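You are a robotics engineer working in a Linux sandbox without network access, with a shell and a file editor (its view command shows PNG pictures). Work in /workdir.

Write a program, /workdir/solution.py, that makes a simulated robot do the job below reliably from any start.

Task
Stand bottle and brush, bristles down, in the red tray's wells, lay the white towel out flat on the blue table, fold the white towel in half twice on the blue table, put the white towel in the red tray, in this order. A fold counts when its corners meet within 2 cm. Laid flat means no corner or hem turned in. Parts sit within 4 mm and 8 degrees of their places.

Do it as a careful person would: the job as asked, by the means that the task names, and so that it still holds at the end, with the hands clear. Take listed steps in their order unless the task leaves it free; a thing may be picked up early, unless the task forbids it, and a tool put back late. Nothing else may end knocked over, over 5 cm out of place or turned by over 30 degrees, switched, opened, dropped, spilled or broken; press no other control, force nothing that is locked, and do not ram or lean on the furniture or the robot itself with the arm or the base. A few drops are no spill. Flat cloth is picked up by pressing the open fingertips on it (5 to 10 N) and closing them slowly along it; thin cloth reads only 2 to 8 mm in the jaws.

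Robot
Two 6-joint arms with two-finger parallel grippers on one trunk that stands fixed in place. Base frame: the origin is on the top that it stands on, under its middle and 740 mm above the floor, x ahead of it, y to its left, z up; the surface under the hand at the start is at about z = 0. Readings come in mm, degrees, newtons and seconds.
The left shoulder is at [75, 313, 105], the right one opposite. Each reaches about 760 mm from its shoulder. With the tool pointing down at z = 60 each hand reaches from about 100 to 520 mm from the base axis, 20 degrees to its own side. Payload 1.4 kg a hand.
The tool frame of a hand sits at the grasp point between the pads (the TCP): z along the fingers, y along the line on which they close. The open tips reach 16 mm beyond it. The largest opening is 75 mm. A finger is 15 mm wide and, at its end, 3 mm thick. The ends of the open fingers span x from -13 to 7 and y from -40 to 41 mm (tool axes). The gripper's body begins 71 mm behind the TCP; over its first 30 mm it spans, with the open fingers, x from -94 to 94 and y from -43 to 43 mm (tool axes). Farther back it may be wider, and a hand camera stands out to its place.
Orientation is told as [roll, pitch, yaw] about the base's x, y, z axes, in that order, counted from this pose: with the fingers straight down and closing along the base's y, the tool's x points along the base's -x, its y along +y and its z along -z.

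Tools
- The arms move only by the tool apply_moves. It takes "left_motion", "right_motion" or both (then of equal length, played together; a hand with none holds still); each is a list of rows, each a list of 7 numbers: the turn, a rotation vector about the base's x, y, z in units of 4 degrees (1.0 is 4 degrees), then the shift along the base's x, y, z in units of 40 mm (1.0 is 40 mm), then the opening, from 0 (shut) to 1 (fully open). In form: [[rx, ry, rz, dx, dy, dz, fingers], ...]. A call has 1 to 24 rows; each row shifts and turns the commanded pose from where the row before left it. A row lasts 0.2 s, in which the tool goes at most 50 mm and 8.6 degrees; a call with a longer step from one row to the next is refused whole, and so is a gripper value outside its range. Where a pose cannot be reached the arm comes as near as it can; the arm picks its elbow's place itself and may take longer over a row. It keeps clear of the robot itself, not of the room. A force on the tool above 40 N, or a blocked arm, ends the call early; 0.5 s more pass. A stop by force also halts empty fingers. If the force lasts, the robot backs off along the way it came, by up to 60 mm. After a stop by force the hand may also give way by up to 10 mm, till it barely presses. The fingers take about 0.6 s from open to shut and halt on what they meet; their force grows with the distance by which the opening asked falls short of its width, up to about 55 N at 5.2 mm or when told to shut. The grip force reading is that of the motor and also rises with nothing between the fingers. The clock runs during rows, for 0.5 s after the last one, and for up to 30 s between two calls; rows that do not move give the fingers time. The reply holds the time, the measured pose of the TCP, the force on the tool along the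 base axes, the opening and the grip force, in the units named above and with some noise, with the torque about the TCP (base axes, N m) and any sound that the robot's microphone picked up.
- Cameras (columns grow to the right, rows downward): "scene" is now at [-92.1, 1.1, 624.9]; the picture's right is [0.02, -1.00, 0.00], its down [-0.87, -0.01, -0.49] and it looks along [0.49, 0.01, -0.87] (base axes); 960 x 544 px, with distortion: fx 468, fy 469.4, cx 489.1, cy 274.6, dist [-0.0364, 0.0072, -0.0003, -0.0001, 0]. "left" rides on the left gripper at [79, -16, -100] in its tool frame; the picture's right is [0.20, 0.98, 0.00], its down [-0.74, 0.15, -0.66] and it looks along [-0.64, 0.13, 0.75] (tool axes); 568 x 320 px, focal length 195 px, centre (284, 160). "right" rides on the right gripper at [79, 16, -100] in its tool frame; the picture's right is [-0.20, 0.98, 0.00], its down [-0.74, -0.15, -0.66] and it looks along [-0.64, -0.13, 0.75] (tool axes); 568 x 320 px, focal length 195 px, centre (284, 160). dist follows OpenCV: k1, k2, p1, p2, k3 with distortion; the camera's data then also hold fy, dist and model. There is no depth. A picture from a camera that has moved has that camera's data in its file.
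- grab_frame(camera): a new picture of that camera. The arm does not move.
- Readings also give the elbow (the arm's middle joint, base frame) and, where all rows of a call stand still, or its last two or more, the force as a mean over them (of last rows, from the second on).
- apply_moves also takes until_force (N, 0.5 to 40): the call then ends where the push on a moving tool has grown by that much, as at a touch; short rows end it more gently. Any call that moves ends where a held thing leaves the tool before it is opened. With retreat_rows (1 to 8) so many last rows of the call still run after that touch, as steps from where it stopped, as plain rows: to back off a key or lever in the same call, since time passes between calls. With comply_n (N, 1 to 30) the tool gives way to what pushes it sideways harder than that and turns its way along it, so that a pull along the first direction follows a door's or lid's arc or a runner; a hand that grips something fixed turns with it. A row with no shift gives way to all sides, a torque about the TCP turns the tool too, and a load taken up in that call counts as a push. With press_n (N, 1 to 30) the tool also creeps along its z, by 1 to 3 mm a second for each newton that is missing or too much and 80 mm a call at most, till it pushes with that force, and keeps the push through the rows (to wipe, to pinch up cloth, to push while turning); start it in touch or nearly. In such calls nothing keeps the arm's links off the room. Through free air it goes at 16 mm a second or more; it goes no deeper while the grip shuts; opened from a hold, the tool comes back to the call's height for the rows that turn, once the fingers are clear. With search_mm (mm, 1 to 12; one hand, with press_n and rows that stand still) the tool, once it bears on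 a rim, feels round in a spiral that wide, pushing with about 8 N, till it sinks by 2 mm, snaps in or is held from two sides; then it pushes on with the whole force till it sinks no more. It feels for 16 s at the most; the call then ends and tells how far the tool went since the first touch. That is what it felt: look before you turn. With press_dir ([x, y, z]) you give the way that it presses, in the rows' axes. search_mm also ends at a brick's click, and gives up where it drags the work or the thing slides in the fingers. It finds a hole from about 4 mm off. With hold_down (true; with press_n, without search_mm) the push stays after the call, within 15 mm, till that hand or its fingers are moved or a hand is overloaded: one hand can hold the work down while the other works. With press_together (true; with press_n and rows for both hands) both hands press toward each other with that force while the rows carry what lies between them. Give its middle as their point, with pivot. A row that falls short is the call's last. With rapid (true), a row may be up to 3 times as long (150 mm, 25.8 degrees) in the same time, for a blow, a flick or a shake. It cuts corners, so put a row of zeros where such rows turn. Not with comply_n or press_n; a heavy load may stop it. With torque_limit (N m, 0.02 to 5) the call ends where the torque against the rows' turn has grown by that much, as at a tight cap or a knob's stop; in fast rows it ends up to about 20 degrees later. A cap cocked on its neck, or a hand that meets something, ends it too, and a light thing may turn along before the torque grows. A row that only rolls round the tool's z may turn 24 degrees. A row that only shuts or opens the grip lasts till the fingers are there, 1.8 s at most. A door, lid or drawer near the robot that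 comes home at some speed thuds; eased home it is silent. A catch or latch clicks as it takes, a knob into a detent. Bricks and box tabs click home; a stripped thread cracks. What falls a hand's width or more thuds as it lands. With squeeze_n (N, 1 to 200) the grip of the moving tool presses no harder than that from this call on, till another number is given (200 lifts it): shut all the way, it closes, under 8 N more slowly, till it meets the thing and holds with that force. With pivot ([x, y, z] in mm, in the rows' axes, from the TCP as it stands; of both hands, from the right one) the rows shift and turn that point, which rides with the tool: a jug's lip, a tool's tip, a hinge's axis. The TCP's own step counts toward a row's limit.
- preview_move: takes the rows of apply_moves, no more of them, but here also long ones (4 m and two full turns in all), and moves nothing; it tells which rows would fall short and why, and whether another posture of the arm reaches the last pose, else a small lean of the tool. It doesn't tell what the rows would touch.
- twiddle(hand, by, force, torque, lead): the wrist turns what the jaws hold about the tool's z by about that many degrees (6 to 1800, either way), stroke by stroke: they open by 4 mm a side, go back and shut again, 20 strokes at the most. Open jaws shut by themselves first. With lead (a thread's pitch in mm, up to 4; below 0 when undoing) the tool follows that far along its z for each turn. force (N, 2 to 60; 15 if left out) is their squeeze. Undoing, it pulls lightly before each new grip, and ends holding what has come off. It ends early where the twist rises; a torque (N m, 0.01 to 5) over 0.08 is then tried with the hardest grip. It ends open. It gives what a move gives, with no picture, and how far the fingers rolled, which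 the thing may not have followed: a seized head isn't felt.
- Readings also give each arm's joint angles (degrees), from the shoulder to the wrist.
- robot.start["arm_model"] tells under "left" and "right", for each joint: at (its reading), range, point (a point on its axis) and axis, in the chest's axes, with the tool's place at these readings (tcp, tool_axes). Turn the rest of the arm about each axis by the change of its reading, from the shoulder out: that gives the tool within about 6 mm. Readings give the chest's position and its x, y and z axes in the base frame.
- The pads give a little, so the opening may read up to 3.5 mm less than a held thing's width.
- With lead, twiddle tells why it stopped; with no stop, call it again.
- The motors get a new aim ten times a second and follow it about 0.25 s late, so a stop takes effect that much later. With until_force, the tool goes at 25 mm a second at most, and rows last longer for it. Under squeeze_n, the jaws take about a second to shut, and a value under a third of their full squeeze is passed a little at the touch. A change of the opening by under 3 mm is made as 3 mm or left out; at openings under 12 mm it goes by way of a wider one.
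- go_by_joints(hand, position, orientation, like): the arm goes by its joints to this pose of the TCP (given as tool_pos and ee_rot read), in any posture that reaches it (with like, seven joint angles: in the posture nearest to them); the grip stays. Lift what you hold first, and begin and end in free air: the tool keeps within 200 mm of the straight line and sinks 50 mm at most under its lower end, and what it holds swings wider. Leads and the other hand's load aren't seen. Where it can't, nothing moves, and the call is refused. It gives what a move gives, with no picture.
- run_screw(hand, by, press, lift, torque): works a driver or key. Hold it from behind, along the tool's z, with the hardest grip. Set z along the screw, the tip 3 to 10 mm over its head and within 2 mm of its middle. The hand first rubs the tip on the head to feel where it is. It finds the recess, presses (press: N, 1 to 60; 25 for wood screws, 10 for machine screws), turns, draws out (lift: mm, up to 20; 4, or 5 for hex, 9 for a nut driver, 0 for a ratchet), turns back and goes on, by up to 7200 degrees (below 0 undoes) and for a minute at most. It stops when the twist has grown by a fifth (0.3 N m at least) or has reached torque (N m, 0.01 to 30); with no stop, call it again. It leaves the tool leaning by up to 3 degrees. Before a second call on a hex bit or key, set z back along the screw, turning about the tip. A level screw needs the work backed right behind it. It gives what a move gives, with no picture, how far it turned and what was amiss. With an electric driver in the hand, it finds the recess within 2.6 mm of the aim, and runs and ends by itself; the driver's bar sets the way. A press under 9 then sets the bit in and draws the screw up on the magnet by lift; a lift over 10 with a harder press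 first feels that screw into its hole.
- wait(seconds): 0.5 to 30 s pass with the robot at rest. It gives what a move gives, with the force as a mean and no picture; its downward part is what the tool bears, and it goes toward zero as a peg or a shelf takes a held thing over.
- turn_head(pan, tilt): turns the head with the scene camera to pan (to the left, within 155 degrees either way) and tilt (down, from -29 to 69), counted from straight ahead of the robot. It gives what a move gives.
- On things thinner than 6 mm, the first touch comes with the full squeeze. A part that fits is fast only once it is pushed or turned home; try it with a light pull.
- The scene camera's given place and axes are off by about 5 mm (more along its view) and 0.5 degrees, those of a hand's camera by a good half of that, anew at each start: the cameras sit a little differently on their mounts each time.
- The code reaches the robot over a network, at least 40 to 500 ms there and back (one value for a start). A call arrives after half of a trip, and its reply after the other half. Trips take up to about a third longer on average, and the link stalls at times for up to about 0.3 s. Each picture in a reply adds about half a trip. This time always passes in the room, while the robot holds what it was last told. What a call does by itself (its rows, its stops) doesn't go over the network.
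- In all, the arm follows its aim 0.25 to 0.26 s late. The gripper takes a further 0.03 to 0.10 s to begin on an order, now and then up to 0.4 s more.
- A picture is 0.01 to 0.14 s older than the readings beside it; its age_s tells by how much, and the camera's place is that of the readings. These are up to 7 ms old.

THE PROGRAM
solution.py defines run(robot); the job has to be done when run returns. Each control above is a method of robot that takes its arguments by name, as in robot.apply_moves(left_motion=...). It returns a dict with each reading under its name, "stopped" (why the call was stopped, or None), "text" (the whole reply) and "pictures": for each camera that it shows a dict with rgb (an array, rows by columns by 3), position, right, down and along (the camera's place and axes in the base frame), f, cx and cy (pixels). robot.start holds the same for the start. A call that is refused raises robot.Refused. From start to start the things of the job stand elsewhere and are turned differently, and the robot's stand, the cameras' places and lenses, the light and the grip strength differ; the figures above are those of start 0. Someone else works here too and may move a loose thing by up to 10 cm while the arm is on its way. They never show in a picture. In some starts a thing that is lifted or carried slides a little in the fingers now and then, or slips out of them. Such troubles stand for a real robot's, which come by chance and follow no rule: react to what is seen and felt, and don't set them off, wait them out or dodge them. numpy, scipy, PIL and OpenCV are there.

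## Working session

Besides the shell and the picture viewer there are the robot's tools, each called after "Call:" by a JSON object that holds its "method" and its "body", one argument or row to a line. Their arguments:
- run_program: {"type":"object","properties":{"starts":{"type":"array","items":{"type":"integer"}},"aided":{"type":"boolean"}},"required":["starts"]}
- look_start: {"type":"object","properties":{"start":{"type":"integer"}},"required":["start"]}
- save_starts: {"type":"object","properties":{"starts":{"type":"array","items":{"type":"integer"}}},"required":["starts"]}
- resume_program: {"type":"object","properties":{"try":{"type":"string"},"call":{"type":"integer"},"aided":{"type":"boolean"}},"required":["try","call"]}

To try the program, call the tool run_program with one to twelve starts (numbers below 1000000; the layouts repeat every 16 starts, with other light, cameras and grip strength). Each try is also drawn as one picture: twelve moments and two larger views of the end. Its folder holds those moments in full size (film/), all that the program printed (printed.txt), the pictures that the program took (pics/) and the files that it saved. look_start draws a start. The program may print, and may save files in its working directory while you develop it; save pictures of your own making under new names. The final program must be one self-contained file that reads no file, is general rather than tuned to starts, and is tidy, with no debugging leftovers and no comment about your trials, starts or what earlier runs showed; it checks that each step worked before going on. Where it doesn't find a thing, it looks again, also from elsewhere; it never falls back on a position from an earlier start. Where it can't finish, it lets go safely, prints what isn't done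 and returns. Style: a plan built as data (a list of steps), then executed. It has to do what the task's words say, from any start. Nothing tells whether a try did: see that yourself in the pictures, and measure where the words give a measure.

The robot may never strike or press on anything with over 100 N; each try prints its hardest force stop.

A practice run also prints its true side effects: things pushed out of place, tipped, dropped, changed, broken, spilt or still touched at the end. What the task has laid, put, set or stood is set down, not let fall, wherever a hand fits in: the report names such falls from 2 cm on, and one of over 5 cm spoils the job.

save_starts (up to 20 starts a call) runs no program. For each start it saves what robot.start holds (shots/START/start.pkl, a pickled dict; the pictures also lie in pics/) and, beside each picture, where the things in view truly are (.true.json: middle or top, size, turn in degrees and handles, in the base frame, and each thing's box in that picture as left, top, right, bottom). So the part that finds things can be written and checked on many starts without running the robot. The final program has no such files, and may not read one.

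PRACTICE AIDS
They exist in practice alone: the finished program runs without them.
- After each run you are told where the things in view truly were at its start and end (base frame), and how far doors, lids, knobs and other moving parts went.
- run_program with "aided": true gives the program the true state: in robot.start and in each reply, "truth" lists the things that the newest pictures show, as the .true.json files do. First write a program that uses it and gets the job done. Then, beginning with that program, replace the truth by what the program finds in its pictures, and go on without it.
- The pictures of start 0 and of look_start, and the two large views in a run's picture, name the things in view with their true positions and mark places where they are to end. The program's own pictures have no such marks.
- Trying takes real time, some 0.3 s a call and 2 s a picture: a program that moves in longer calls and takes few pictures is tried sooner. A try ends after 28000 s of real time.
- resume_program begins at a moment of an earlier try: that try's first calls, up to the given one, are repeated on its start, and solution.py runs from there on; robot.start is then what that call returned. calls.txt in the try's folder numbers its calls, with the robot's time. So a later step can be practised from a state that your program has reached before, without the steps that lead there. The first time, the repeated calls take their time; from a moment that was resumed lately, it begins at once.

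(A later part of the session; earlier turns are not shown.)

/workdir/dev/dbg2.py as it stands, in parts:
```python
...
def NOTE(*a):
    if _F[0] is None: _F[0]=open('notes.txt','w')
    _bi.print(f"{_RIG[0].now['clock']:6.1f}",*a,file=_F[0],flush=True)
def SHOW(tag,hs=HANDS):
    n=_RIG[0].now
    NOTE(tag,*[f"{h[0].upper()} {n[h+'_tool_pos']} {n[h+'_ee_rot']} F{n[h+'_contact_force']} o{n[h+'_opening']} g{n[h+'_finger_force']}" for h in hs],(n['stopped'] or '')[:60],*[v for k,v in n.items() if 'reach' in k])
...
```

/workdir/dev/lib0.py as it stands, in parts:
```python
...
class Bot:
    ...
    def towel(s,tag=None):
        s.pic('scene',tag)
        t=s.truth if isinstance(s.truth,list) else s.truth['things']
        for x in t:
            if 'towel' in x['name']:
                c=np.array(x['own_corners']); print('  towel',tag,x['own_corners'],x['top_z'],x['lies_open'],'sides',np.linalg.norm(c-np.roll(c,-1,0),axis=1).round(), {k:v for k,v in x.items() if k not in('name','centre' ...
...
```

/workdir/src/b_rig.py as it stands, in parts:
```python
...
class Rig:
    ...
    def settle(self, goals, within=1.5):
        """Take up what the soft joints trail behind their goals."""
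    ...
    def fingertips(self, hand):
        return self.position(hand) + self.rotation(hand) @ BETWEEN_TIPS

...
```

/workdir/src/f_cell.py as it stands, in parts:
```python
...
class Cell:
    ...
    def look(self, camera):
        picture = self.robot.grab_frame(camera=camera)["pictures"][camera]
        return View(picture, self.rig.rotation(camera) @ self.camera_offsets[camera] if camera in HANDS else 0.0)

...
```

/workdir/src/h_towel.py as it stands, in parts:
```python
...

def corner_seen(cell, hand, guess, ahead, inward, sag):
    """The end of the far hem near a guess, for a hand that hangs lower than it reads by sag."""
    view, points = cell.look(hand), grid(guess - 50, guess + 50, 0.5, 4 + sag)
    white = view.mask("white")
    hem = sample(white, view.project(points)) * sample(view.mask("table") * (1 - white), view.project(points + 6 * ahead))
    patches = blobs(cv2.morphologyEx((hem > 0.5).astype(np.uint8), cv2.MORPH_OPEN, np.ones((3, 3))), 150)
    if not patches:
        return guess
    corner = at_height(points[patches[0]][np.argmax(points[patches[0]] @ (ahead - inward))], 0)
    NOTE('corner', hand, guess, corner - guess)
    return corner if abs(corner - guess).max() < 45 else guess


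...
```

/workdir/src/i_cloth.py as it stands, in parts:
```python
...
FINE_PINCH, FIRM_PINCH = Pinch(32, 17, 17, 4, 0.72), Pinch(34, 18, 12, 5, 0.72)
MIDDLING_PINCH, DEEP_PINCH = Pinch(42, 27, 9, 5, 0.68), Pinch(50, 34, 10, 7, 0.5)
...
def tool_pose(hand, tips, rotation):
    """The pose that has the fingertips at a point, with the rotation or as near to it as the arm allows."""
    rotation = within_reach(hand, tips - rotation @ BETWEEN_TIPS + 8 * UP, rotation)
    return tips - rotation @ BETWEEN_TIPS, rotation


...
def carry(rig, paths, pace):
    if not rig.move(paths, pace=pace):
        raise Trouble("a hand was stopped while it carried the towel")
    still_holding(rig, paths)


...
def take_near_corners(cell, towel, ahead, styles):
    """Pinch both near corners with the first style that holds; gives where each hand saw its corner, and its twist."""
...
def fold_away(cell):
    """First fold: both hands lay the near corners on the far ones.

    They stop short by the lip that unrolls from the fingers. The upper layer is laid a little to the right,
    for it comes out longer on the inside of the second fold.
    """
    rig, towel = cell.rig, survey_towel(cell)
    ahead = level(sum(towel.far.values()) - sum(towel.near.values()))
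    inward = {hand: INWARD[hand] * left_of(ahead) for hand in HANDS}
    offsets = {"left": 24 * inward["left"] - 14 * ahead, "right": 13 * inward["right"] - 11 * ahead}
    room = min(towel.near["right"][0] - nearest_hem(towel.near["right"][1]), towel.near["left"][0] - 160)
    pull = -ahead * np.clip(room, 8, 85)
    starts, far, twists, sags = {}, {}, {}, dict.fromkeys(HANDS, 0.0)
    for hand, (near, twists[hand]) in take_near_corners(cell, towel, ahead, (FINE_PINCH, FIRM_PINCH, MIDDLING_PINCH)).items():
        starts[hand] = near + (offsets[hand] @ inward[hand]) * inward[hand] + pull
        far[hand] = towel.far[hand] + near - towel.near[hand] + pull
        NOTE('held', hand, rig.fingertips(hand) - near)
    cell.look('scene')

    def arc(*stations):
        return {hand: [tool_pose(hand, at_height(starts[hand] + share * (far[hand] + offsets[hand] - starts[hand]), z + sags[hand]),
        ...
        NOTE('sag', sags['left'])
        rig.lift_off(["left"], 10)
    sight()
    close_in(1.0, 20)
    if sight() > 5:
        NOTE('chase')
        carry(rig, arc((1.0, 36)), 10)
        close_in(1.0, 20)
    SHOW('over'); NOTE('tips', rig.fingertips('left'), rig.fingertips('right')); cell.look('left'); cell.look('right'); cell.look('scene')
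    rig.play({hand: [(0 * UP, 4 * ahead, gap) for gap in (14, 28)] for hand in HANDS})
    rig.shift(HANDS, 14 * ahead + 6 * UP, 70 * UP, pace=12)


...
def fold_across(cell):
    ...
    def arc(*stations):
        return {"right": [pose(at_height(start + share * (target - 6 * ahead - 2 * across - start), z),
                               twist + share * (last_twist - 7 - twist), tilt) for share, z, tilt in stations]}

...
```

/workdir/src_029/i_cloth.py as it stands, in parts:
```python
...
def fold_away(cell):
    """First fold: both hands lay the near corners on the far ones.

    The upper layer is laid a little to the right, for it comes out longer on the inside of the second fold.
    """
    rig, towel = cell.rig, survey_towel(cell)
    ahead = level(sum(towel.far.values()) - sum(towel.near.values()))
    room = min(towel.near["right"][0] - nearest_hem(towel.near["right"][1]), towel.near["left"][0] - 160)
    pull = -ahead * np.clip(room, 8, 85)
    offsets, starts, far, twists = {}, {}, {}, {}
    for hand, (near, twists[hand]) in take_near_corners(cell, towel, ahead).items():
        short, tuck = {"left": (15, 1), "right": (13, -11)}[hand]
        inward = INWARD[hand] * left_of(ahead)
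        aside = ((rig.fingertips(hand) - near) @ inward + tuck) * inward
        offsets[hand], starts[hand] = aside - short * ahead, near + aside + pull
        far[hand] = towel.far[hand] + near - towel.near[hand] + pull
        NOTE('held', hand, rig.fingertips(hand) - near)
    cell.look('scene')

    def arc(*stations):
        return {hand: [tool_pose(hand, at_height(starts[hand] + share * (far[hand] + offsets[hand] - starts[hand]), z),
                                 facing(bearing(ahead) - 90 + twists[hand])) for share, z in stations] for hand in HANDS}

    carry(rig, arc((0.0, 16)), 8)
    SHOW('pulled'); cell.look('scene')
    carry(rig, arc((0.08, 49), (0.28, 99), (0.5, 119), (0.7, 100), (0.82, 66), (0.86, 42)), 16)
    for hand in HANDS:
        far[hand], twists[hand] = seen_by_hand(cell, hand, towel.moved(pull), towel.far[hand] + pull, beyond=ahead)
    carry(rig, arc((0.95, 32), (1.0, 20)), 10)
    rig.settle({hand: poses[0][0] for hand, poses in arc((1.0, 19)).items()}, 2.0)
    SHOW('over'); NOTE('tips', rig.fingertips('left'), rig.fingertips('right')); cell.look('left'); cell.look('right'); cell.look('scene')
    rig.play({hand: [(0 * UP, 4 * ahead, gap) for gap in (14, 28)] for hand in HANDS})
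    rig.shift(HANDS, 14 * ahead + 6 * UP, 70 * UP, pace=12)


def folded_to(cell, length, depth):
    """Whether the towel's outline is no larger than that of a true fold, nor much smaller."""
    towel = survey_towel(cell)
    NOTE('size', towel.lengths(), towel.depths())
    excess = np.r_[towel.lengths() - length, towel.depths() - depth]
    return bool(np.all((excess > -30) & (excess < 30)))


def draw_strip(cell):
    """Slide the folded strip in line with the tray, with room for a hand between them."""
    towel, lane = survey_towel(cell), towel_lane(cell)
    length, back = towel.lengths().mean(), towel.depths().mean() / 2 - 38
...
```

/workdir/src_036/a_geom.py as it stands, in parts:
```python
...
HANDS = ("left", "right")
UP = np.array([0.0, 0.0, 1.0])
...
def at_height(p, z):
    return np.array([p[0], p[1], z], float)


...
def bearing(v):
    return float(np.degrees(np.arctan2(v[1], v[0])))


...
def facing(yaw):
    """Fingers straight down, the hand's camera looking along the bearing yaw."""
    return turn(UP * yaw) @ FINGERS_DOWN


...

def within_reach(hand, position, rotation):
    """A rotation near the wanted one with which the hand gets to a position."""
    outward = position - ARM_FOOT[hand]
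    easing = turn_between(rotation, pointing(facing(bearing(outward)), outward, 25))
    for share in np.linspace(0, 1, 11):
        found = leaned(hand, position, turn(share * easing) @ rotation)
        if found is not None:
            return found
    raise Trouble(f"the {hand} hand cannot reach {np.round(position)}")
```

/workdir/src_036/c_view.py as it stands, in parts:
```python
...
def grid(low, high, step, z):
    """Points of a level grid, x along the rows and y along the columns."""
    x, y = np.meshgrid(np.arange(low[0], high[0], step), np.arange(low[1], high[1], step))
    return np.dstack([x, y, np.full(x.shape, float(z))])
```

```bash
cd /workdir && python3 - <<'EOF'
import re
p='src/i_cloth.py'; s=open(p).read()
old=s[s.index('    starts, far, twists, sags = {}'):s.index("    SHOW('over'); NOTE('tips', rig.fingertips('left')")]
new='''    starts, far, twists = {}, {}, {}
    for hand, (near, twists[hand]) in take_near_corners(cell, towel, ahead, (FINE_PINCH, FIRM_PINCH, MIDDLING_PINCH)).items():
        starts[hand] = near + (offsets[hand] @ inward[hand]) * inward[hand] + pull
        far[hand] = towel.far[hand] + near - towel.near[hand] + pull
        NOTE('held', hand, rig.fingertips(hand) - near)
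    cell.look('scene')

    def pose(hand, share, z):
        tips = at_height(starts[hand] + share * (far[hand] + offsets[hand] - starts[hand]), z)
        position, rotation = tool_pose(hand, tips, facing(bearing(ahead) - 90 + twists[hand]))
        return position + UP * share * sag(rotation), rotation

    def arc(*stations):
        return {hand: [pose(hand, *station) for station in stations] for hand in HANDS}

    def sight():
        """Follow the far corners; gives by how much they were missed."""
        before = dict(far)
        far.update({hand: corner_seen(cell, hand, far[hand], ahead, inward[hand]) for hand in HANDS})
        return max((far[hand] - before[hand]) @ ahead for hand in HANDS)

    def close_in(share, z):
        carry(rig, arc((share, z)), 10)
        rig.settle({hand: pose(hand, share, z)[0] for hand in HANDS}, 2.0)

    carry(rig, arc((0.0, 16)), 8)
    SHOW('pulled'); cell.look('scene')
    carry(rig, arc((0.08, 45), (0.28, 88), (0.5, 103), (0.7, 84), (0.8, 58), (0.86, 44)), 16)
    sight()
    close_in(0.965, 30)
    sight()
    close_in(1.0, 20)
    if sight() > 5:
        NOTE('chase')
        carry(rig, arc((1.0, 36)), 10)
        close_in(1.0, 20)
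'''
s=s.replace(old,new)
s=s.replace('24 * inward["left"] - 14 * ahead','26 * inward["left"] - 14 * ahead')
s=s.replace('target - 6 * ahead - 2 * across - start','target - 3 * ahead - 5 * across - start')
open(p,'w').write(s)
p='src/h_towel.py'; s=open(p).read()
s=s.replace('''def corner_seen(cell, hand, guess, ahead, inward, sag):
    """The end of the far hem near a guess, for a hand that hangs lower than it reads by sag."""
    view, points = cell.look(hand), grid(guess - 50, guess + 50, 0.5, 4 + sag)''','''def corner_seen(cell, hand, guess, ahead, inward):
    """The end of the far hem near a guess, as a hand sees it."""
    view, points = cell.look(hand), grid(guess - 50, guess + 50, 0.5, 4 + sag(cell.rig.rotation(hand)))''')
open(p,'w').write(s)
p='src/a_geom.py'; s=open(p).read()
s=s.replace('''def within_reach(hand''','''def sag(rotation):
    """How much lower than it reads a hand hangs that has to lean this far to reach out."""
    return 0.44 * np.degrees(np.arccos(np.clip(-rotation[2, 2], -1, 1)))


def within_reach(hand''')
open(p,'w').write(s)
EOF
bash dev/mk.sh p4
```

```text
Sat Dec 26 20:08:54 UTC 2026
```

Call:
{"method": "run_program", "body": {
  "starts": [64,65,66,67,69,71,72,73,75,76,78,79],
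  "aided": true
}}

```text
start 64: the program ran to its end; ended at 457 s after 238 calls; force stops 0; side effects: none; picture: runs/043_start64/film.png
truly, at the start (base frame, mm): green spotter bottle middle [471.0, 396.0, 62.0], turned 180.0 degrees; tamping brush middle [511.0, 201.0, 53.0], turned -144.0 degrees; white towel middle [343.0, -215.0, 9.0], its own corners [[350.0, -307.0, 9.0], [555.0, -96.0, 18.0], [234.0, -71.0, 3.0], [179.0, -355.0, 3.0]], 67% lying open; blue table top [265.0, 10.0, 0.0], turned -90.0 degrees; red tray top [265.0, 168.0, 4.0], turned 90.0 degrees; red tray middle [265.0, 200.0, 18.0], turned 90.0 degrees; red carpet disc middle [291.0, -570.0, 24.0], turned 90.0 degrees; blue carpet disc middle [237.0, -570.0, 24.0], turned 90.0 degrees; clear press plate middle [255.0, 830.0, 20.0], turned 90.0 degrees; disc stand middle [210.0, -570.0, 9.0], turned 90.0 degrees; clear press plate middle [165.0, 830.0, 20.0], turned 90.0 degrees; green carpet disc middle [183.0, -570.0, 24.0], turned 90.0 degrees; plate board middle [165.0, 830.0, 9.0], turned 90.0 degrees; collecting vial middle [300.0, -665.0, 28.0], turned 90.0 degrees; yellow carpet disc middle [129.0, -570.0, 24.0], turned 90.0 degrees; collecting vial middle [248.0, -665.0, 28.0], turned 90.0 degrees
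truly, at the end (base frame, mm): green spotter bottle middle [220.0, 332.0, 66.0], turned -148.0 degrees; tamping brush middle [311.0, 331.0, 57.0], turned -90.0 degrees; white towel middle [264.0, 167.0, 16.0], its own corners [[331.0, 69.0, 12.0], [337.0, 70.0, 7.0], [339.0, 66.0, 28.0], [336.0, 66.0, 18.0]], 27% lying open; blue table top [265.0, 10.0, 0.0], turned -90.0 degrees; red tray top [265.0, 168.0, 4.0], turned 90.0 degrees; white extractor lid middle [65.0, -745.0, 21.0], turned 90.0 degrees; leaflet middle [-109.0, -870.0, 133.0], turned 90.0 degrees; collecting vial middle [144.0, -665.0, 28.0], turned 90.0 degrees; collecting vial middle [196.0, -665.0, 28.0], turned 90.0 degrees; residue extractor middle [222.0, -860.0, 46.0], turned 90.0 degrees; yellow carpet disc middle [129.0, -570.0, 24.0], turned 90.0 degrees; collecting vial middle [248.0, -665.0, 28.0], turned 90.0 degrees; green carpet disc middle [183.0, -570.0, 24.0], turned 90.0 degrees; disc stand middle [210.0, -570.0, 9.0], turned 90.0 degrees; blue carpet disc middle [237.0, -570.0, 24.0], turned 90.0 degrees; collecting vial middle [300.0, -665.0, 28.0], turned 90.0 degrees

start 65: the program ran to its end; ended at 500 s after 311 calls; force stops 0; side effects: none; picture: runs/043_start65/film.png
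truly, at the start (base frame, mm): green spotter bottle middle [452.0, 267.0, 62.0], turned 42.0 degrees; tamping brush middle [479.0, 104.0, 53.0], turned 165.0 degrees; white towel middle [327.0, -183.0, 9.0], its own corners [[318.0, -276.0, 9.0], [557.0, -104.0, 18.0], [245.0, -23.0, 3.0], [141.0, -293.0, 3.0]], 67% lying open; blue table top [265.0, 10.0, 0.0], turned -90.0 degrees; red tray top [265.0, 168.0, 4.0], turned 90.0 degrees; red tray middle [265.0, 200.0, 18.0], turned 90.0 degrees; red carpet disc middle [291.0, -570.0, 24.0], turned 90.0 degrees; blue carpet disc middle [237.0, -570.0, 24.0], turned 90.0 degrees; disc stand middle [210.0, -570.0, 9.0], turned 90.0 degrees; green carpet disc middle [183.0, -570.0, 24.0], turned 90.0 degrees; clear press plate middle [255.0, 830.0, 20.0], turned 90.0 degrees; clear press plate middle [165.0, 830.0, 20.0], turned 90.0 degrees; plate board middle [165.0, 830.0, 9.0], turned 90.0 degrees; collecting vial middle [300.0, -665.0, 28.0], turned 90.0 degrees; yellow carpet disc middle [129.0, -570.0, 24.0], turned 90.0 degrees; clear press plate middle [75.0, 830.0, 20.0], turned 90.0 degrees
truly, at the end (base frame, mm): green spotter bottle middle [220.0, 331.0, 66.0], turned 2.0 degrees; tamping brush middle [311.0, 332.0, 57.0], turned -90.0 degrees; white towel middle [258.0, 172.0, 16.0], its own corners [[325.0, 66.0, 8.0], [319.0, 65.0, 13.0], [323.0, 65.0, 21.0], [337.0, 81.0, 21.0]], 27% lying open; blue table top [265.0, 10.0, 0.0], turned -90.0 degrees; red tray top [265.0, 168.0, 4.0], turned 90.0 degrees; white extractor lid middle [65.0, -745.0, 21.0], turned 90.0 degrees; leaflet middle [-109.0, -870.0, 133.0], turned 90.0 degrees; collecting vial middle [144.0, -665.0, 28.0], turned 90.0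 degrees; collecting vial middle [196.0, -665.0, 28.0], turned 90.0 degrees; residue extractor middle [222.0, -860.0, 46.0], turned 90.0 degrees; yellow carpet disc middle [129.0, -570.0, 24.0], turned 90.0 degrees; collecting vial middle [248.0, -665.0, 28.0], turned 90.0 degrees; green carpet disc middle [183.0, -570.0, 24.0], turned 90.0 degrees; plate board middle [165.0, 830.0, 9.0], turned 90.0 degrees; disc stand middle [210.0, -570.0, 9.0], turned 90.0 degrees; blue carpet disc middle [237.0, -570.0, 24.0], turned 90.0 degrees
check failed: lay the towel out flat

start 66: the program ran to its end; ended at 380 s after 242 calls; force stops 0; side effects: none; picture: runs/043_start66/film.png
truly, at the start (base frame, mm): green spotter bottle middle [456.0, 115.0, 62.0], turned 118.0 degrees; tamping brush middle [476.0, 297.0, 53.0], turned 25.0 degrees; white towel middle [354.0, -200.0, 9.0], its own corners [[397.0, -282.0, 9.0], [503.0, -8.0, 18.0], [198.0, -110.0, 3.0], [258.0, -394.0, 3.0]], 67% lying open; blue table top [265.0, 10.0, 0.0], turned -90.0 degrees; red tray top [265.0, 168.0, 4.0], turned 90.0 degrees; red tray middle [265.0, 200.0, 18.0], turned 90.0 degrees; red carpet disc middle [291.0, -570.0, 24.0], turned 90.0 degrees; blue carpet disc middle [237.0, -570.0, 24.0], turned 90.0 degrees; disc stand middle [210.0, -570.0, 9.0], turned 90.0 degrees; green carpet disc middle [183.0, -570.0, 24.0], turned 90.0 degrees; collecting vial middle [300.0, -665.0, 28.0], turned 90.0 degrees; yellow carpet disc middle [129.0, -570.0, 24.0], turned 90.0 degrees; collecting vial middle [248.0, -665.0, 28.0], turned 90.0 degrees; collecting vial middle [196.0, -665.0, 28.0], turned 90.0 degrees
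truly, at the end (base frame, mm): green spotter bottle middle [220.0, 332.0, 66.0], turned 100.0 degrees; tamping brush middle [311.0, 330.0, 57.0], turned 90.0 degrees; white towel middle [267.0, 171.0, 16.0], its own corners [[322.0, 58.0, 15.0], [328.0, 53.0, 8.0], [333.0, 75.0, 18.0], [310.0, 57.0, 18.0]], 28% lying open; blue table top [265.0, 10.0, 0.0], turned -90.0 degrees; red tray top [265.0, 168.0, 4.0], turned 90.0 degrees; white extractor lid middle [65.0, -745.0, 21.0], turned 90.0 degrees; collecting vial middle [144.0, -665.0, 28.0], turned 90.0 degrees; leaflet middle [-109.0, -870.0, 133.0], turned 90.0 degrees; collecting vial middle [196.0, -665.0, 28.0], turned 90.0 degrees; yellow carpet disc middle [129.0, -570.0, 24.0], turned 90.0 degrees; residue extractor middle [222.0, -860.0, 46.0], turned 90.0 degrees; collecting vial middle [248.0, -665.0, 28.0], turned 90.0 degrees; green carpet disc middle [183.0, -570.0, 24.0], turned 90.0 degrees; disc stand middle [210.0, -570.0, 9.0], turned 90.0 degrees; blue carpet disc middle [237.0, -570.0, 24.0], turned 90.0 degrees; collecting vial middle [300.0, -665.0, 28.0], turned 90.0 degrees

start 67: the program ran to its end; ended at 446 s after 248 calls; force stops 0; side effects: none; picture: runs/043_start67/film.png
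truly, at the start (base frame, mm): green spotter bottle middle [426.0, 75.0, 62.0], turned -162.0 degrees; tamping brush middle [414.0, 279.0, 53.0], turned -138.0 degrees; white towel middle [285.0, -236.0, 9.0], its own corners [[341.0, -310.0, 9.0], [401.0, -22.0, 18.0], [116.0, -173.0, 3.0], [222.0, -443.0, 3.0]], 67% lying open; blue table top [265.0, 10.0, 0.0], turned -90.0 degrees; red tray top [265.0, 168.0, 4.0], turned 90.0 degrees; red tray middle [265.0, 200.0, 18.0], turned 90.0 degrees; red carpet disc middle [291.0, -570.0, 24.0], turned 90.0 degrees; blue carpet disc middle [237.0, -570.0, 24.0], turned 90.0 degrees; disc stand middle [210.0, -570.0, 9.0], turned 90.0 degrees; green carpet disc middle [183.0, -570.0, 24.0], turned 90.0 degrees; collecting vial middle [300.0, -665.0, 28.0], turned 90.0 degrees; yellow carpet disc middle [129.0, -570.0, 24.0], turned 90.0 degrees; collecting vial middle [248.0, -665.0, 28.0], turned 90.0 degrees; collecting vial middle [196.0, -665.0, 28.0], turned 90.0 degrees
truly, at the end (base frame, mm): green spotter bottle middle [220.0, 330.0, 66.0], turned -168.0 degrees; tamping brush middle [310.0, 331.0, 57.0], turned -92.0 degrees; white towel middle [255.0, 176.0, 16.0], its own corners [[323.0, 79.0, 12.0], [331.0, 86.0, 7.0], [341.0, 83.0, 25.0], [332.0, 79.0, 17.0]], 28% lying open; blue table top [265.0, 10.0, 0.0], turned -90.0 degrees; red tray top [265.0, 168.0, 4.0], turned 90.0 degrees; white extractor lid middle [65.0, -745.0, 21.0], turned 90.0 degrees; collecting vial middle [144.0, -665.0, 28.0], turned 90.0 degrees; leaflet middle [-109.0, -870.0, 133.0], turned 90.0 degrees; collecting vial middle [196.0, -665.0, 28.0], turned 90.0 degrees; yellow carpet disc middle [129.0, -570.0, 24.0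], turned 90.0 degrees; residue extractor middle [222.0, -860.0, 46.0], turned 90.0 degrees; collecting vial middle [248.0, -665.0, 28.0], turned 90.0 degrees; green carpet disc middle [183.0, -570.0, 24.0], turned 90.0 degrees; disc stand middle [210.0, -570.0, 9.0], turned 90.0 degrees; blue carpet disc middle [237.0, -570.0, 24.0], turned 90.0 degrees; collecting vial middle [300.0, -665.0, 28.0], turned 90.0 degrees

start 69: the program ran to its end; ended at 452 s after 282 calls; force stops 0; side effects: none; picture: runs/043_start69/film.png
truly, at the start (base frame, mm): green spotter bottle middle [493.0, -15.0, 62.0], turned -85.0 degrees; tamping brush middle [527.0, 221.0, 53.0], turned -32.0 degrees; white towel middle [319.0, -284.0, 9.0], its own corners [[321.0, -377.0, 9.0], [538.0, -178.0, 18.0], [219.0, -135.0, 3.0], [147.0, -416.0, 3.0]], 67% lying open; blue table top [265.0, -40.0, 0.0], turned -90.0 degrees; red tray top [265.0, 118.0, 4.0], turned 90.0 degrees; red tray middle [265.0, 150.0, 18.0], turned 90.0 degrees; red carpet disc middle [291.0, -620.0, 24.0], turned 90.0 degrees; blue carpet disc middle [237.0, -620.0, 24.0], turned 90.0 degrees; disc stand middle [210.0, -620.0, 9.0], turned 90.0 degrees; green carpet disc middle [183.0, -620.0, 24.0], turned 90.0 degrees; yellow carpet disc middle [129.0, -620.0, 24.0], turned 90.0 degrees; collecting vial middle [300.0, -715.0, 28.0], turned 90.0 degrees
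truly, at the end (base frame, mm): green spotter bottle middle [220.0, 280.0, 66.0], turned -111.0 degrees; tamping brush middle [310.0, 281.0, 57.0], turned -91.0 degrees; white towel middle [261.0, 120.0, 16.0], its own corners [[319.0, 12.0, 13.0], [322.0, 10.0, 7.0], [333.0, 21.0, 28.0], [317.0, 12.0, 19.0]], 28% lying open; blue table top [265.0, -40.0, 0.0], turned -90.0 degrees; red tray top [265.0, 117.0, 4.0], turned 90.0 degrees; white extractor lid middle [65.0, -795.0, 21.0], turned 90.0 degrees; collecting vial middle [144.0, -715.0, 28.0], turned 90.0 degrees; leaflet middle [-109.0, -920.0, 133.0], turned 90.0 degrees; collecting vial middle [196.0, -715.0, 28.0], turned 90.0 degrees; yellow carpet disc middle [129.0, -620.0, 24.0], turned 90.0 degrees; plate board middle [165.0, 780.0, 9.0], turned 90.0 degrees; green carpet disc middle [183.0, -620.0, 24.0], turned 90.0 degrees; collecting vial middle [248.0, -715.0, 28.0], turned 90.0 degrees; residue extractor middle [222.0, -910.0, 46.0], turned 90.0 degrees; disc stand middle [210.0, -620.0, 9.0], turned 90.0 degrees; blue carpet disc middle [237.0, -620.0, 24.0], turned 90.0 degrees
check failed: lay the towel out flat

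start 71: the program ran to its end; ended at 347 s after 231 calls; force stops 0; side effects: none; picture: runs/043_start71/film.png
truly, at the start (base frame, mm): green spotter bottle middle [450.0, 3.0, 62.0], turned 151.0 degrees; tamping brush middle [516.0, 230.0, 53.0], turned -33.0 degrees; white towel middle [265.0, -324.0, 9.0], its own corners [[280.0, -415.0, 9.0], [468.0, -189.0, 18.0], [146.0, -188.0, 3.0], [112.0, -476.0, 3.0]], 67% lying open; blue table top [265.0, -90.0, 0.0], turned -90.0 degrees; red tray top [265.0, 68.0, 4.0], turned 90.0 degrees; red tray middle [265.0, 100.0, 18.0], turned 90.0 degrees; red carpet disc middle [291.0, -670.0, 24.0], turned 90.0 degrees; blue carpet disc middle [237.0, -670.0, 24.0], turned 90.0 degrees; disc stand middle [210.0, -670.0, 9.0], turned 90.0 degrees; green carpet disc middle [183.0, -670.0, 24.0], turned 90.0 degrees
truly, at the end (base frame, mm): green spotter bottle middle [221.0, 231.0, 66.0], turned 111.0 degrees; tamping brush middle [310.0, 231.0, 57.0], turned -88.0 degrees; white towel middle [267.0, -429.0, 13.0], its own corners [[327.0, -534.0, 18.0], [333.0, -538.0, 3.0], [325.0, -527.0, 22.0], [310.0, -541.0, 13.0]], 27% lying open; blue table top [265.0, -90.0, 0.0], turned -90.0 degrees; red tray top [265.0, 67.0, 4.0], turned 90.0 degrees; clear press plate middle [75.0, 730.0, 20.0], turned 90.0 degrees; white extractor lid middle [65.0, -845.0, 21.0], turned 90.0 degrees; collecting vial middle [144.0, -765.0, 28.0], turned 90.0 degrees; leaflet middle [-109.0, -970.0, 133.0], turned 90.0 degrees; yellow carpet disc middle [129.0, -670.0, 24.0], turned 90.0 degrees; plate board middle [165.0, 730.0, 9.0], turned 90.0 degrees; collecting vial middle [196.0, -765.0, 28.0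], turned 90.0 degrees; green carpet disc middle [183.0, -670.0, 24.0], turned 90.0 degrees; collecting vial middle [248.0, -765.0, 28.0], turned 90.0 degrees; blue carpet disc middle [237.0, -670.0, 24.0], turned 90.0 degrees; disc stand middle [210.0, -670.0, 9.0], turned 90.0 degrees
check failed: fold the towel in half again
fold the towel in half again: the towel does not lie as a strip
check failed: fold the towel in half again
fold the towel in half again: the towel does not lie as a strip
check failed: fold the towel in half again
Not done: fold the towel in half again; put the towel in the tray

start 72: the program ran to its end; ended at 452 s after 260 calls; force stops 0; side effects: none; picture: runs/043_start72/film.png
truly, at the start (base frame, mm): green spotter bottle middle [464.0, 70.0, 62.0], turned -161.0 degrees; tamping brush middle [482.0, 248.0, 53.0], turned 1.0 degrees; white towel middle [281.0, -312.0, 9.0], its own corners [[329.0, -391.0, 9.0], [418.0, -111.0, 18.0], [119.0, -232.0, 3.0], [197.0, -511.0, 3.0]], 66% lying open; blue table top [265.0, -90.0, 0.0], turned -90.0 degrees; red tray top [265.0, 68.0, 4.0], turned 90.0 degrees; red tray middle [265.0, 100.0, 18.0], turned 90.0 degrees; red carpet disc middle [291.0, -670.0, 24.0], turned 90.0 degrees; blue carpet disc middle [237.0, -670.0, 24.0], turned 90.0 degrees; disc stand middle [210.0, -670.0, 9.0], turned 90.0 degrees; green carpet disc middle [183.0, -670.0, 24.0], turned 90.0 degrees
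truly, at the end (base frame, mm): green spotter bottle middle [221.0, 231.0, 66.0], turned -119.0 degrees; tamping brush middle [310.0, 231.0, 57.0], turned -89.0 degrees; white towel middle [254.0, 73.0, 17.0], its own corners [[337.0, -18.0, 13.0], [334.0, -19.0, 7.0], [337.0, -3.0, 27.0], [339.0, -18.0, 18.0]], 27% lying open; blue table top [265.0, -90.0, 0.0], turned -90.0 degrees; red tray top [265.0, 68.0, 4.0], turned 90.0 degrees; clear press plate middle [75.0, 730.0, 20.0], turned 90.0 degrees; collecting vial middle [144.0, -765.0, 28.0], turned 90.0 degrees; white extractor lid middle [65.0, -845.0, 21.0], turned 90.0 degrees; yellow carpet disc middle [129.0, -670.0, 24.0], turned 90.0 degrees; collecting vial middle [196.0, -765.0, 28.0], turned 90.0 degrees; plate board middle [165.0, 730.0, 9.0], turned 90.0 degrees; green carpet disc middle [183.0, -670.0, 24.0], turned 90.0 degrees; disc stand middle [210.0, -670.0, 9.0], turned 90.0 degrees; collecting vial middle [248.0, -765.0, 28.0], turned 90.0 degrees; leaflet middle [-109.0, -970.0, 133.0], turned 90.0 degrees; blue carpet disc middle [237.0, -670.0, 24.0], turned 90.0 degrees
check failed: lay the towel out flat

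start 73: the program ran to its end; ended at 409 s after 238 calls; force stops 0; side effects: none; picture: runs/043_start73/film.png
truly, at the start (base frame, mm): green spotter bottle middle [423.0, 122.0, 62.0], turned -107.0 degrees; tamping brush middle [537.0, 190.0, 53.0], turned 138.0 degrees; white towel middle [300.0, -242.0, 9.0], its own corners [[330.0, -330.0, 9.0], [477.0, -75.0, 18.0], [160.0, -129.0, 3.0], [175.0, -418.0, 3.0]], 66% lying open; blue table top [265.0, 10.0, 0.0], turned -90.0 degrees; red tray top [265.0, 168.0, 4.0], turned 90.0 degrees; red tray middle [265.0, 200.0, 18.0], turned 90.0 degrees; red carpet disc middle [291.0, -570.0, 24.0], turned 90.0 degrees; blue carpet disc middle [237.0, -570.0, 24.0], turned 90.0 degrees; disc stand middle [210.0, -570.0, 9.0], turned 90.0 degrees; green carpet disc middle [183.0, -570.0, 24.0], turned 90.0 degrees; collecting vial middle [300.0, -665.0, 28.0], turned 90.0 degrees; yellow carpet disc middle [129.0, -570.0, 24.0], turned 90.0 degrees; collecting vial middle [248.0, -665.0, 28.0], turned 90.0 degrees; collecting vial middle [196.0, -665.0, 28.0], turned 90.0 degrees
truly, at the end (base frame, mm): green spotter bottle middle [220.0, 331.0, 66.0], turned -126.0 degrees; tamping brush middle [311.0, 331.0, 57.0], turned 90.0 degrees; white towel middle [269.0, 162.0, 16.0], its own corners [[338.0, 61.0, 13.0], [344.0, 65.0, 7.0], [352.0, 73.0, 24.0], [340.0, 58.0, 18.0]], 28% lying open; blue table top [265.0, 10.0, 0.0], turned -90.0 degrees; red tray top [265.0, 168.0, 4.0], turned 90.0 degrees; white extractor lid middle [65.0, -745.0, 21.0], turned 90.0 degrees; leaflet middle [-109.0, -870.0, 133.0], turned 90.0 degrees; collecting vial middle [144.0, -665.0, 28.0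], turned 90.0 degrees; collecting vial middle [196.0, -665.0, 28.0], turned 90.0 degrees; yellow carpet disc middle [129.0, -570.0, 24.0], turned 90.0 degrees; residue extractor middle [222.0, -860.0, 46.0], turned 90.0 degrees; collecting vial middle [248.0, -665.0, 28.0], turned 90.0 degrees; plate board middle [165.0, 830.0, 9.0], turned 90.0 degrees; green carpet disc middle [183.0, -570.0, 24.0], turned 90.0 degrees; disc stand middle [210.0, -570.0, 9.0], turned 90.0 degrees; blue carpet disc middle [237.0, -570.0, 24.0], turned 90.0 degrees

start 75: the program ran to its end; ended at 433 s after 281 calls; force stops 0; side effects: none; picture: runs/043_start75/film.png
truly, at the start (base frame, mm): green spotter bottle middle [423.0, 241.0, 62.0], turned -60.0 degrees; tamping brush middle [512.0, 304.0, 53.0], turned 76.0 degrees; white towel middle [294.0, -281.0, 9.0], its own corners [[349.0, -356.0, 9.0], [411.0, -68.0, 18.0], [125.0, -217.0, 3.0], [230.0, -487.0, 3.0]], 67% lying open; blue table top [265.0, -40.0, 0.0], turned -90.0 degrees; red tray top [265.0, 118.0, 4.0], turned 90.0 degrees; red tray middle [265.0, 150.0, 18.0], turned 90.0 degrees; red carpet disc middle [291.0, -620.0, 24.0], turned 90.0 degrees; blue carpet disc middle [237.0, -620.0, 24.0], turned 90.0 degrees; disc stand middle [210.0, -620.0, 9.0], turned 90.0 degrees; green carpet disc middle [183.0, -620.0, 24.0], turned 90.0 degrees; yellow carpet disc middle [129.0, -620.0, 24.0], turned 90.0 degrees; collecting vial middle [300.0, -715.0, 28.0], turned 90.0 degrees
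truly, at the end (base frame, mm): green spotter bottle middle [221.0, 281.0, 66.0], turned -23.0 degrees; tamping brush middle [310.0, 281.0, 57.0], turned 88.0 degrees; white towel middle [267.0, 122.0, 16.0], its own corners [[340.0, 28.0, 7.0], [337.0, 22.0, 12.0], [347.0, 23.0, 16.0], [343.0, 31.0, 24.0]], 28% lying open; blue table top [265.0, -40.0, 0.0], turned -90.0 degrees; red tray top [265.0, 118.0, 4.0], turned 90.0 degrees; white extractor lid middle [65.0, -795.0, 21.0], turned 90.0 degrees; collecting vial middle [144.0, -715.0, 28.0], turned 90.0 degrees; clear press plate middle [75.0, 780.0, 20.0], turned 90.0 degrees; leaflet middle [-109.0, -920.0, 133.0], turned 90.0 degrees; collecting vial middle [196.0, -715.0, 28.0], turned 90.0 degrees; yellow carpet disc middle [129.0, -620.0, 24.0], turned 90.0 degrees; plate board middle [165.0, 780.0, 9.0], turned 90.0 degrees; green carpet disc middle [183.0, -620.0, 24.0], turned 90.0 degrees; collecting vial middle [248.0, -715.0, 28.0], turned 90.0 degrees; residue extractor middle [222.0, -910.0, 46.0], turned 90.0 degrees; clear press plate middle [255.0, 780.0, 20.0], turned 90.0 degrees
check failed: lay the towel out flat

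start 76: the program ran to its end; ended at 406 s after 247 calls; force stops 0; side effects: none; picture: runs/043_start76/film.png
truly, at the start (base frame, mm): green spotter bottle middle [416.0, 241.0, 62.0], turned -156.0 degrees; tamping brush middle [432.0, 111.0, 53.0], turned -105.0 degrees; white towel middle [322.0, -236.0, 9.0], its own corners [[321.0, -329.0, 9.0], [544.0, -138.0, 18.0], [227.0, -83.0, 3.0], [146.0, -362.0, 3.0]], 67% lying open; blue table top [265.0, 10.0, 0.0], turned -90.0 degrees; red tray top [265.0, 168.0, 4.0], turned 90.0 degrees; red tray middle [265.0, 200.0, 18.0], turned 90.0 degrees; red carpet disc middle [291.0, -570.0, 24.0], turned 90.0 degrees; blue carpet disc middle [237.0, -570.0, 24.0], turned 90.0 degrees; disc stand middle [210.0, -570.0, 9.0], turned 90.0 degrees; green carpet disc middle [183.0, -570.0, 24.0], turned 90.0 degrees; collecting vial middle [300.0, -665.0, 28.0], turned 90.0 degrees; yellow carpet disc middle [129.0, -570.0, 24.0], turned 90.0 degrees; collecting vial middle [248.0, -665.0, 28.0], turned 90.0 degrees; collecting vial middle [196.0, -665.0, 28.0], turned 90.0 degrees
truly, at the end (base frame, mm): green spotter bottle middle [220.0, 331.0, 66.0], turned 168.0 degrees; tamping brush middle [310.0, 331.0, 57.0], turned -89.0 degrees; white towel middle [263.0, 173.0, 17.0], its own corners [[337.0, 78.0, 12.0], [340.0, 83.0, 7.0], [342.0, 80.0, 28.0], [337.0, 74.0, 18.0]], 27% lying open; blue table top [265.0, 10.0, 0.0], turned -90.0 degrees; red tray top [265.0, 168.0, 4.0], turned 90.0 degrees; white extractor lid middle [65.0, -745.0, 21.0], turned 90.0 degrees; leaflet middle [-109.0, -870.0, 133.0], turned 90.0 degrees; collecting vial middle [144.0, -665.0, 28.0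], turned 90.0 degrees; collecting vial middle [196.0, -665.0, 28.0], turned 90.0 degrees; residue extractor middle [222.0, -860.0, 46.0], turned 90.0 degrees; yellow carpet disc middle [129.0, -570.0, 24.0], turned 90.0 degrees; collecting vial middle [248.0, -665.0, 28.0], turned 90.0 degrees; green carpet disc middle [183.0, -570.0, 24.0], turned 90.0 degrees; disc stand middle [210.0, -570.0, 9.0], turned 90.0 degrees; blue carpet disc middle [237.0, -570.0, 24.0], turned 90.0 degrees; collecting vial middle [300.0, -665.0, 28.0], turned 90.0 degrees

start 78: the program ran to its end; ended at 540 s after 279 calls; force stops 0; side effects: none; picture: runs/043_start78/film.png
truly, at the start (base frame, mm): green spotter bottle middle [414.0, 442.0, 62.0], turned -119.0 degrees; tamping brush middle [508.0, 315.0, 53.0], turned 20.0 degrees; white towel middle [238.0, -129.0, 9.0], its own corners [[279.0, -212.0, 9.0], [391.0, 60.0, 18.0], [83.0, -36.0, 3.0], [138.0, -321.0, 3.0]], 67% lying open; blue table top [265.0, 60.0, 0.0], turned -90.0 degrees; red tray top [265.0, 218.0, 4.0], turned 90.0 degrees; red carpet disc middle [291.0, -520.0, 24.0], turned 90.0 degrees; red tray middle [265.0, 250.0, 18.0], turned 90.0 degrees; blue carpet disc middle [237.0, -520.0, 24.0], turned 90.0 degrees; disc stand middle [210.0, -520.0, 9.0], turned 90.0 degrees; green carpet disc middle [183.0, -520.0, 24.0], turned 90.0 degrees; collecting vial middle [300.0, -615.0, 28.0], turned 90.0 degrees; yellow carpet disc middle [129.0, -520.0, 24.0], turned 90.0 degrees; collecting vial middle [248.0, -615.0, 28.0], turned 90.0 degrees; clear press plate middle [165.0, 880.0, 20.0], turned 90.0 degrees; clear press plate middle [255.0, 880.0, 20.0], turned 90.0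 degrees; plate board middle [165.0, 880.0, 9.0], turned 90.0 degrees
truly, at the end (base frame, mm): green spotter bottle middle [221.0, 381.0, 66.0], turned -80.0 degrees; tamping brush middle [311.0, 382.0, 57.0], turned 90.0 degrees; white towel middle [257.0, 226.0, 17.0], its own corners [[333.0, 128.0, 13.0], [332.0, 130.0, 7.0], [333.0, 139.0, 26.0], [334.0, 126.0, 18.0]], 27% lying open; blue table top [265.0, 60.0, 0.0], turned -90.0 degrees; red tray top [265.0, 218.0, 4.0], turned 90.0 degrees; leaflet middle [-109.0, -820.0, 133.0], turned 90.0 degrees; white extractor lid middle [65.0, -695.0, 21.0], turned 90.0 degrees; residue extractor middle [222.0, -810.0, 46.0], turned 90.0 degrees; collecting vial middle [196.0, -615.0, 28.0], turned 90.0 degrees; yellow carpet disc middle [129.0, -520.0, 24.0], turned 90.0 degrees; collecting vial middle [248.0, -615.0, 28.0], turned 90.0 degrees; green carpet disc middle [183.0, -520.0, 24.0], turned 90.0 degrees; collecting vial middle [300.0, -615.0, 28.0], turned 90.0 degrees; disc stand middle [210.0, -520.0, 9.0], turned 90.0 degrees; blue carpet disc middle [237.0, -520.0, 24.0], turned 90.0 degrees; red carpet disc middle [291.0, -520.0, 24.0], turned 90.0 degrees
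check failed: lay the towel out flat

start 79: the program ran to its end; ended at 384 s after 236 calls; force stops 0; side effects: none; picture: runs/043_start79/film.png
truly, at the start (base frame, mm): green spotter bottle middle [537.0, 229.0, 62.0], turned -44.0 degrees; tamping brush middle [499.0, 307.0, 53.0], turned 177.0 degrees; white towel middle [246.0, -147.0, 9.0], its own corners [[295.0, -226.0, 9.0], [380.0, 56.0, 18.0], [83.0, -69.0, 3.0], [165.0, -348.0, 3.0]], 67% lying open; blue table top [265.0, 110.0, 0.0], turned -90.0 degrees; red tray top [265.0, 268.0, 4.0], turned 90.0 degrees; red tray middle [265.0, 300.0, 18.0], turned 90.0 degrees; red carpet disc middle [291.0, -470.0, 24.0], turned 90.0 degrees; disc stand middle [210.0, -470.0, 9.0], turned 90.0 degrees; green carpet disc middle [183.0, -470.0, 24.0], turned 90.0 degrees; collecting vial middle [300.0, -565.0, 28.0], turned 90.0 degrees; collecting vial middle [248.0, -565.0, 28.0], turned 90.0 degrees; yellow carpet disc middle [129.0, -470.0, 24.0], turned 90.0 degrees; collecting vial middle [196.0, -565.0, 28.0], turned 90.0 degrees; collecting vial middle [144.0, -565.0, 28.0], turned 90.0 degrees
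truly, at the end (base frame, mm): green spotter bottle middle [221.0, 431.0, 66.0], turned -50.0 degrees; tamping brush middle [310.0, 431.0, 57.0], turned 90.0 degrees; white towel middle [261.0, 275.0, 17.0], its own corners [[343.0, 182.0, 15.0], [354.0, 189.0, 7.0], [338.0, 187.0, 23.0], [330.0, 179.0, 18.0]], 28% lying open; blue table top [265.0, 110.0, 0.0], turned -90.0 degrees; red tray top [265.0, 268.0, 4.0], turned 90.0 degrees; leaflet middle [-109.0, -770.0, 133.0], turned 90.0 degrees; white extractor lid middle [65.0, -645.0, 21.0], turned 90.0 degrees; residue extractor middle [222.0, -760.0, 46.0], turned 90.0 degrees; collecting vial middle [144.0, -565.0, 28.0], turned 90.0 degrees; collecting vial middle [196.0, -565.0, 28.0], turned 90.0 degrees; collecting vial middle [248.0, -565.0, 28.0], turned 90.0 degrees; yellow carpet disc middle [129.0, -470.0, 24.0], turned 90.0 degrees; green carpet disc middle [183.0, -470.0, 24.0], turned 90.0 degrees; collecting vial middle [300.0, -565.0, 28.0], turned 90.0 degrees; disc stand middle [210.0, -470.0, 9.0], turned 90.0 degrees; blue carpet disc middle [237.0, -470.0, 24.0], turned 90.0 degrees
```

```bash
cd /workdir; python3 dev/sum.py 043 f1; python3 dev/sum.py 043 f2; grep " size " runs/043_start*/notes.txt | sed 's/.*start//; s/.notes.txt//' | awk '{print}' | tr -s ' '
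```

```text
 64 F1 o2.4/2.4 over L-15,-14,17 R-8,-3,10 => L(-1,-18,16) R(-7,1,10) bot L-1,0 R0,0 lean 10,-9| 
 65 F1 o1.8/2.4 over L11,8,-14 R17,1,-20 => L(4,8,-3) R(4,0,-11) bot L7,0 R14,1 lean 11,-12| 
 66 F1 o2.4/2.4 over L-23,-6,19 R-11,2,17 => L(-11,-6,9) R(-4,5,11) bot L-1,0 R0,0 lean 8,-8| 
 67 F1 o2.3/2.3 over L-17,-9,18 R-12,-5,15 => L(-3,-14,13) R(-7,0,15) bot L0,0 R1,-1 lean 10,-10| 
 69 F1 o2.3/2.1 over L-23,-2,18 R-11,4,11 => L(-9,-5,15) R(-5,7,12) bot L0,-1 R0,0 lean 14,-14| 
 71 F1 o1.6/1.2 over L-26,-1,21 R-15,5,17 => L(-13,-3,12) R(-10,5,18) bot L0,-1 R0,0 lean 23,-24| 
 72 F1 o2.3/2.3 over L-20,0,21 R-12,-5,16 => L(0,-4,12) R(0,-5,14) bot L0,0 R0,3 lean 21,-22| 
 73 F1 o2.3/2.3 over L-20,-5,23 R-13,-6,16 => L(-7,-6,10) R(-4,-3,9) bot L-1,-1 R0,0 lean 12,-9| 
 75 F1 o2.3/2.3 over L14,3,-13 R10,3,-17 => L(-8,10,-6) R(1,4,-10) bot L23,-7 R9,-1 lean 26,-21| 
 76 F1 o2.2/2.2 over L-16,-2,9 R-7,-1,6 => L(-3,-11,14) R(-7,-2,8) bot L-1,5 R0,0 lean 14,-12| 
 78 F1 o2.2/2.0 over L-16,-8,18 R2,3,10 => L(-2,-10,14) R(2,3,8) bot L0,0 R0,0 lean 10,-8| 
 79 F1 o2.3/2.3 over L-15,-12,18 R-15,-2,17 => L(-4,-16,11) R(-10,1,14) bot L0,0 R-1,1 lean 6,-4| 
 64 D L(-2,-16) R(-6,2) c2 340,-19 c1 328,-440| g90 F2 o4.2 c0(-7,1) c2(-8,-3) c3(-6,-8) S10| ST o7.7 c0(-6,-1) c2(2,-4) c3(-1,-4) S9 c1 337,70,7| 
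 65 D L(6,5) R(5,-1) c2 338,-26 c1 329,-441| g90 F2 o4.0 c0(4,0) c2(-1,-15) c3(9,-2) S16| ST o8.8 c0(6,1) c2(4,0) c3(18,16) S24 c1 319,65,13| check failed: lay the towel out flat
 66 D L(-12,-7) R(-4,6) c2 337,-25 c1 330,-445| g90 F2 o4.1 c0(-4,5) c2(-6,2) c3(-18,-7) S19| ST o8.8 c0(-6,5) c2(5,22) c3(-18,4) S29 c1 328,53,8| 
 67 D L(-5,-12) R(-12,-2) c2 348,-14 c1 337,-434| g90 F2 o4.3 c0(-10,-3) c2(-3,-9) c3(-7,-14) S16| ST o9.0 c0(-8,-7) c2(10,-3) c3(1,-7) S18 c1 331,86,7| 
 69 D L(-10,-4) R(-4,7) c2 350,-76 c1 332,-496| g90 F2 o5.9 c0(-3,6) c2(4,7) c3(-7,-3) S15| ST o8.4 c0(-3,2) c2(11,11) c3(-5,2) S18 c1 322,10,7| check failed: lay the towel out flat
 71 D L(-14,-3) R(-8,4) c2 349,-121 c1 332,-540| g90 F2 o3.9 c0(-6,4) c2(-8,11) c3(-23,-3) S23| F2 o c0(-6,4) c2(-8,11) c3(-23,-3) S23| F2 o c0(-6,4) c2(-8,11) c3(-23,-3) S23| check failed: fold the towel in half again; fold the towel in half again: the towel does not lie as a strip; check failed: fold the towel in half again; fold the towel in half again: the towel does not lie as a strip; check failed: fold the towel in half again; Not done: fold the towel in half again
 72 D L(-1,-5) R(0,-3) c2 335,-114 c1 327,-534| g90 F2 o4.2 c0(2,-2) c2(-2,12) c3(-2,-8) S20| ST o7.8 c0(3,1) c2(3,16) c3(5,1) S16 c1 334,-19,7| check failed: lay the towel out flat
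 73 D L(-7,-7) R(-7,-4) c2 336,-22 c1 339,-441| g90 F2 o3.9 c0(-6,-4) c2(2,-1) c3(-7,-14) S16| ST o6.9 c0(-6,-4) c2(8,8) c3(-4,-7) S19 c1 344,65,7| 
 75 D L(-9,10) R(1,4) c2 341,-78 c1 331,-494| g90 F2 o4.2 c0(0,5) c2(6,-1) c3(0,8) S11| ST o8.7 c0(3,6) c2(10,1) c3(6,9) S11 c1 337,22,12| check failed: lay the towel out flat
 76 D L(-4,-11) R(-7,-2) c2 340,-21 c1 332,-441| g90 F2 o6.2 c0(-7,-3) c2(-9,-2) c3(-14,-12) S18| ST o8.5 c0(-3,-5) c2(2,-3) c3(-3,-9) S9 c1 340,83,7| 
 78 D L(-2,-10) R(1,1) c2 346,26 c1 321,-393| g90 F2 o4.2 c0(1,0) c2(-6,7) c3(-6,-9) S16| ST o8.8 c0(1,-2) c2(1,9) c3(2,-4) S13 c1 332,130,7| check failed: lay the towel out flat
 79 D L(-3,-15) R(-10,1) c2 335,77 c1 325,-343| g90 F2 o3.9 c0(-9,0) c2(-20,0) c3(-20,-3) S20| ST o8.6 c0(-11,-7) c2(-16,-2) c3(-24,-10) S26 c1 354,189,7| 
64: 290.4 size [422.1 425.9] [145.9 149.6]
64: 400.0 size [206.4 217.4] [172.8 139.7]
65: 355.4 size [423.1 424.4] [148.4 148. ]
65: 447.6 size [211.6 205.2] [149.8 141. ]
66: 244.9 size [427.2 423.4] [143.7 147.7]
66: 329.0 size [209.3 218.4] [171.7 142.3]
67: 291.3 size [418.9 426.4] [139.5 149. ]
67: 390.1 size [208. 213.3] [173. 143.3]
69: 310.7 size [421.8 416.1] [138.7 139.5]
69: 398.8 size [201.5 209.9] [170. 140.8]
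71: 251.1 size [428.7 426.5] [143.4 143.6]
71: 333.4 size [202.3 204.4] [177.6 144. ]
71: 340.1 size [202.9 204.9] [177.6 143.3]
71: 346.0 size [201.6 204.8] [178.2 141.1]
72: 305.0 size [427. 427.] [154.5 152. ]
72: 398.9 size [211.2 214.1] [152.1 136.5]
73: 262.5 size [421.7 426.8] [141.9 148.3]
73: 358.0 size [214.5 213.7] [160.2 145. ]
75: 296.7 size [424.9 413. ] [144.8 149.8]
75: 381.5 size [207.2 208.4] [161.7 134.4]
76: 263.9 size [428. 422.4] [144.4 146.1]
76: 357.1 size [191.2 221.3] [159. 140.6]
78: 367.9 size [427. 423.] [144.8 148.8]
78: 479.8 size [213.7 216.5] [158.5 127.5]
79: 245.4 size [426.4 429.2] [144.9 148.4]
79: 335.2 size [195.9 210.6] [169. 143.9]
```

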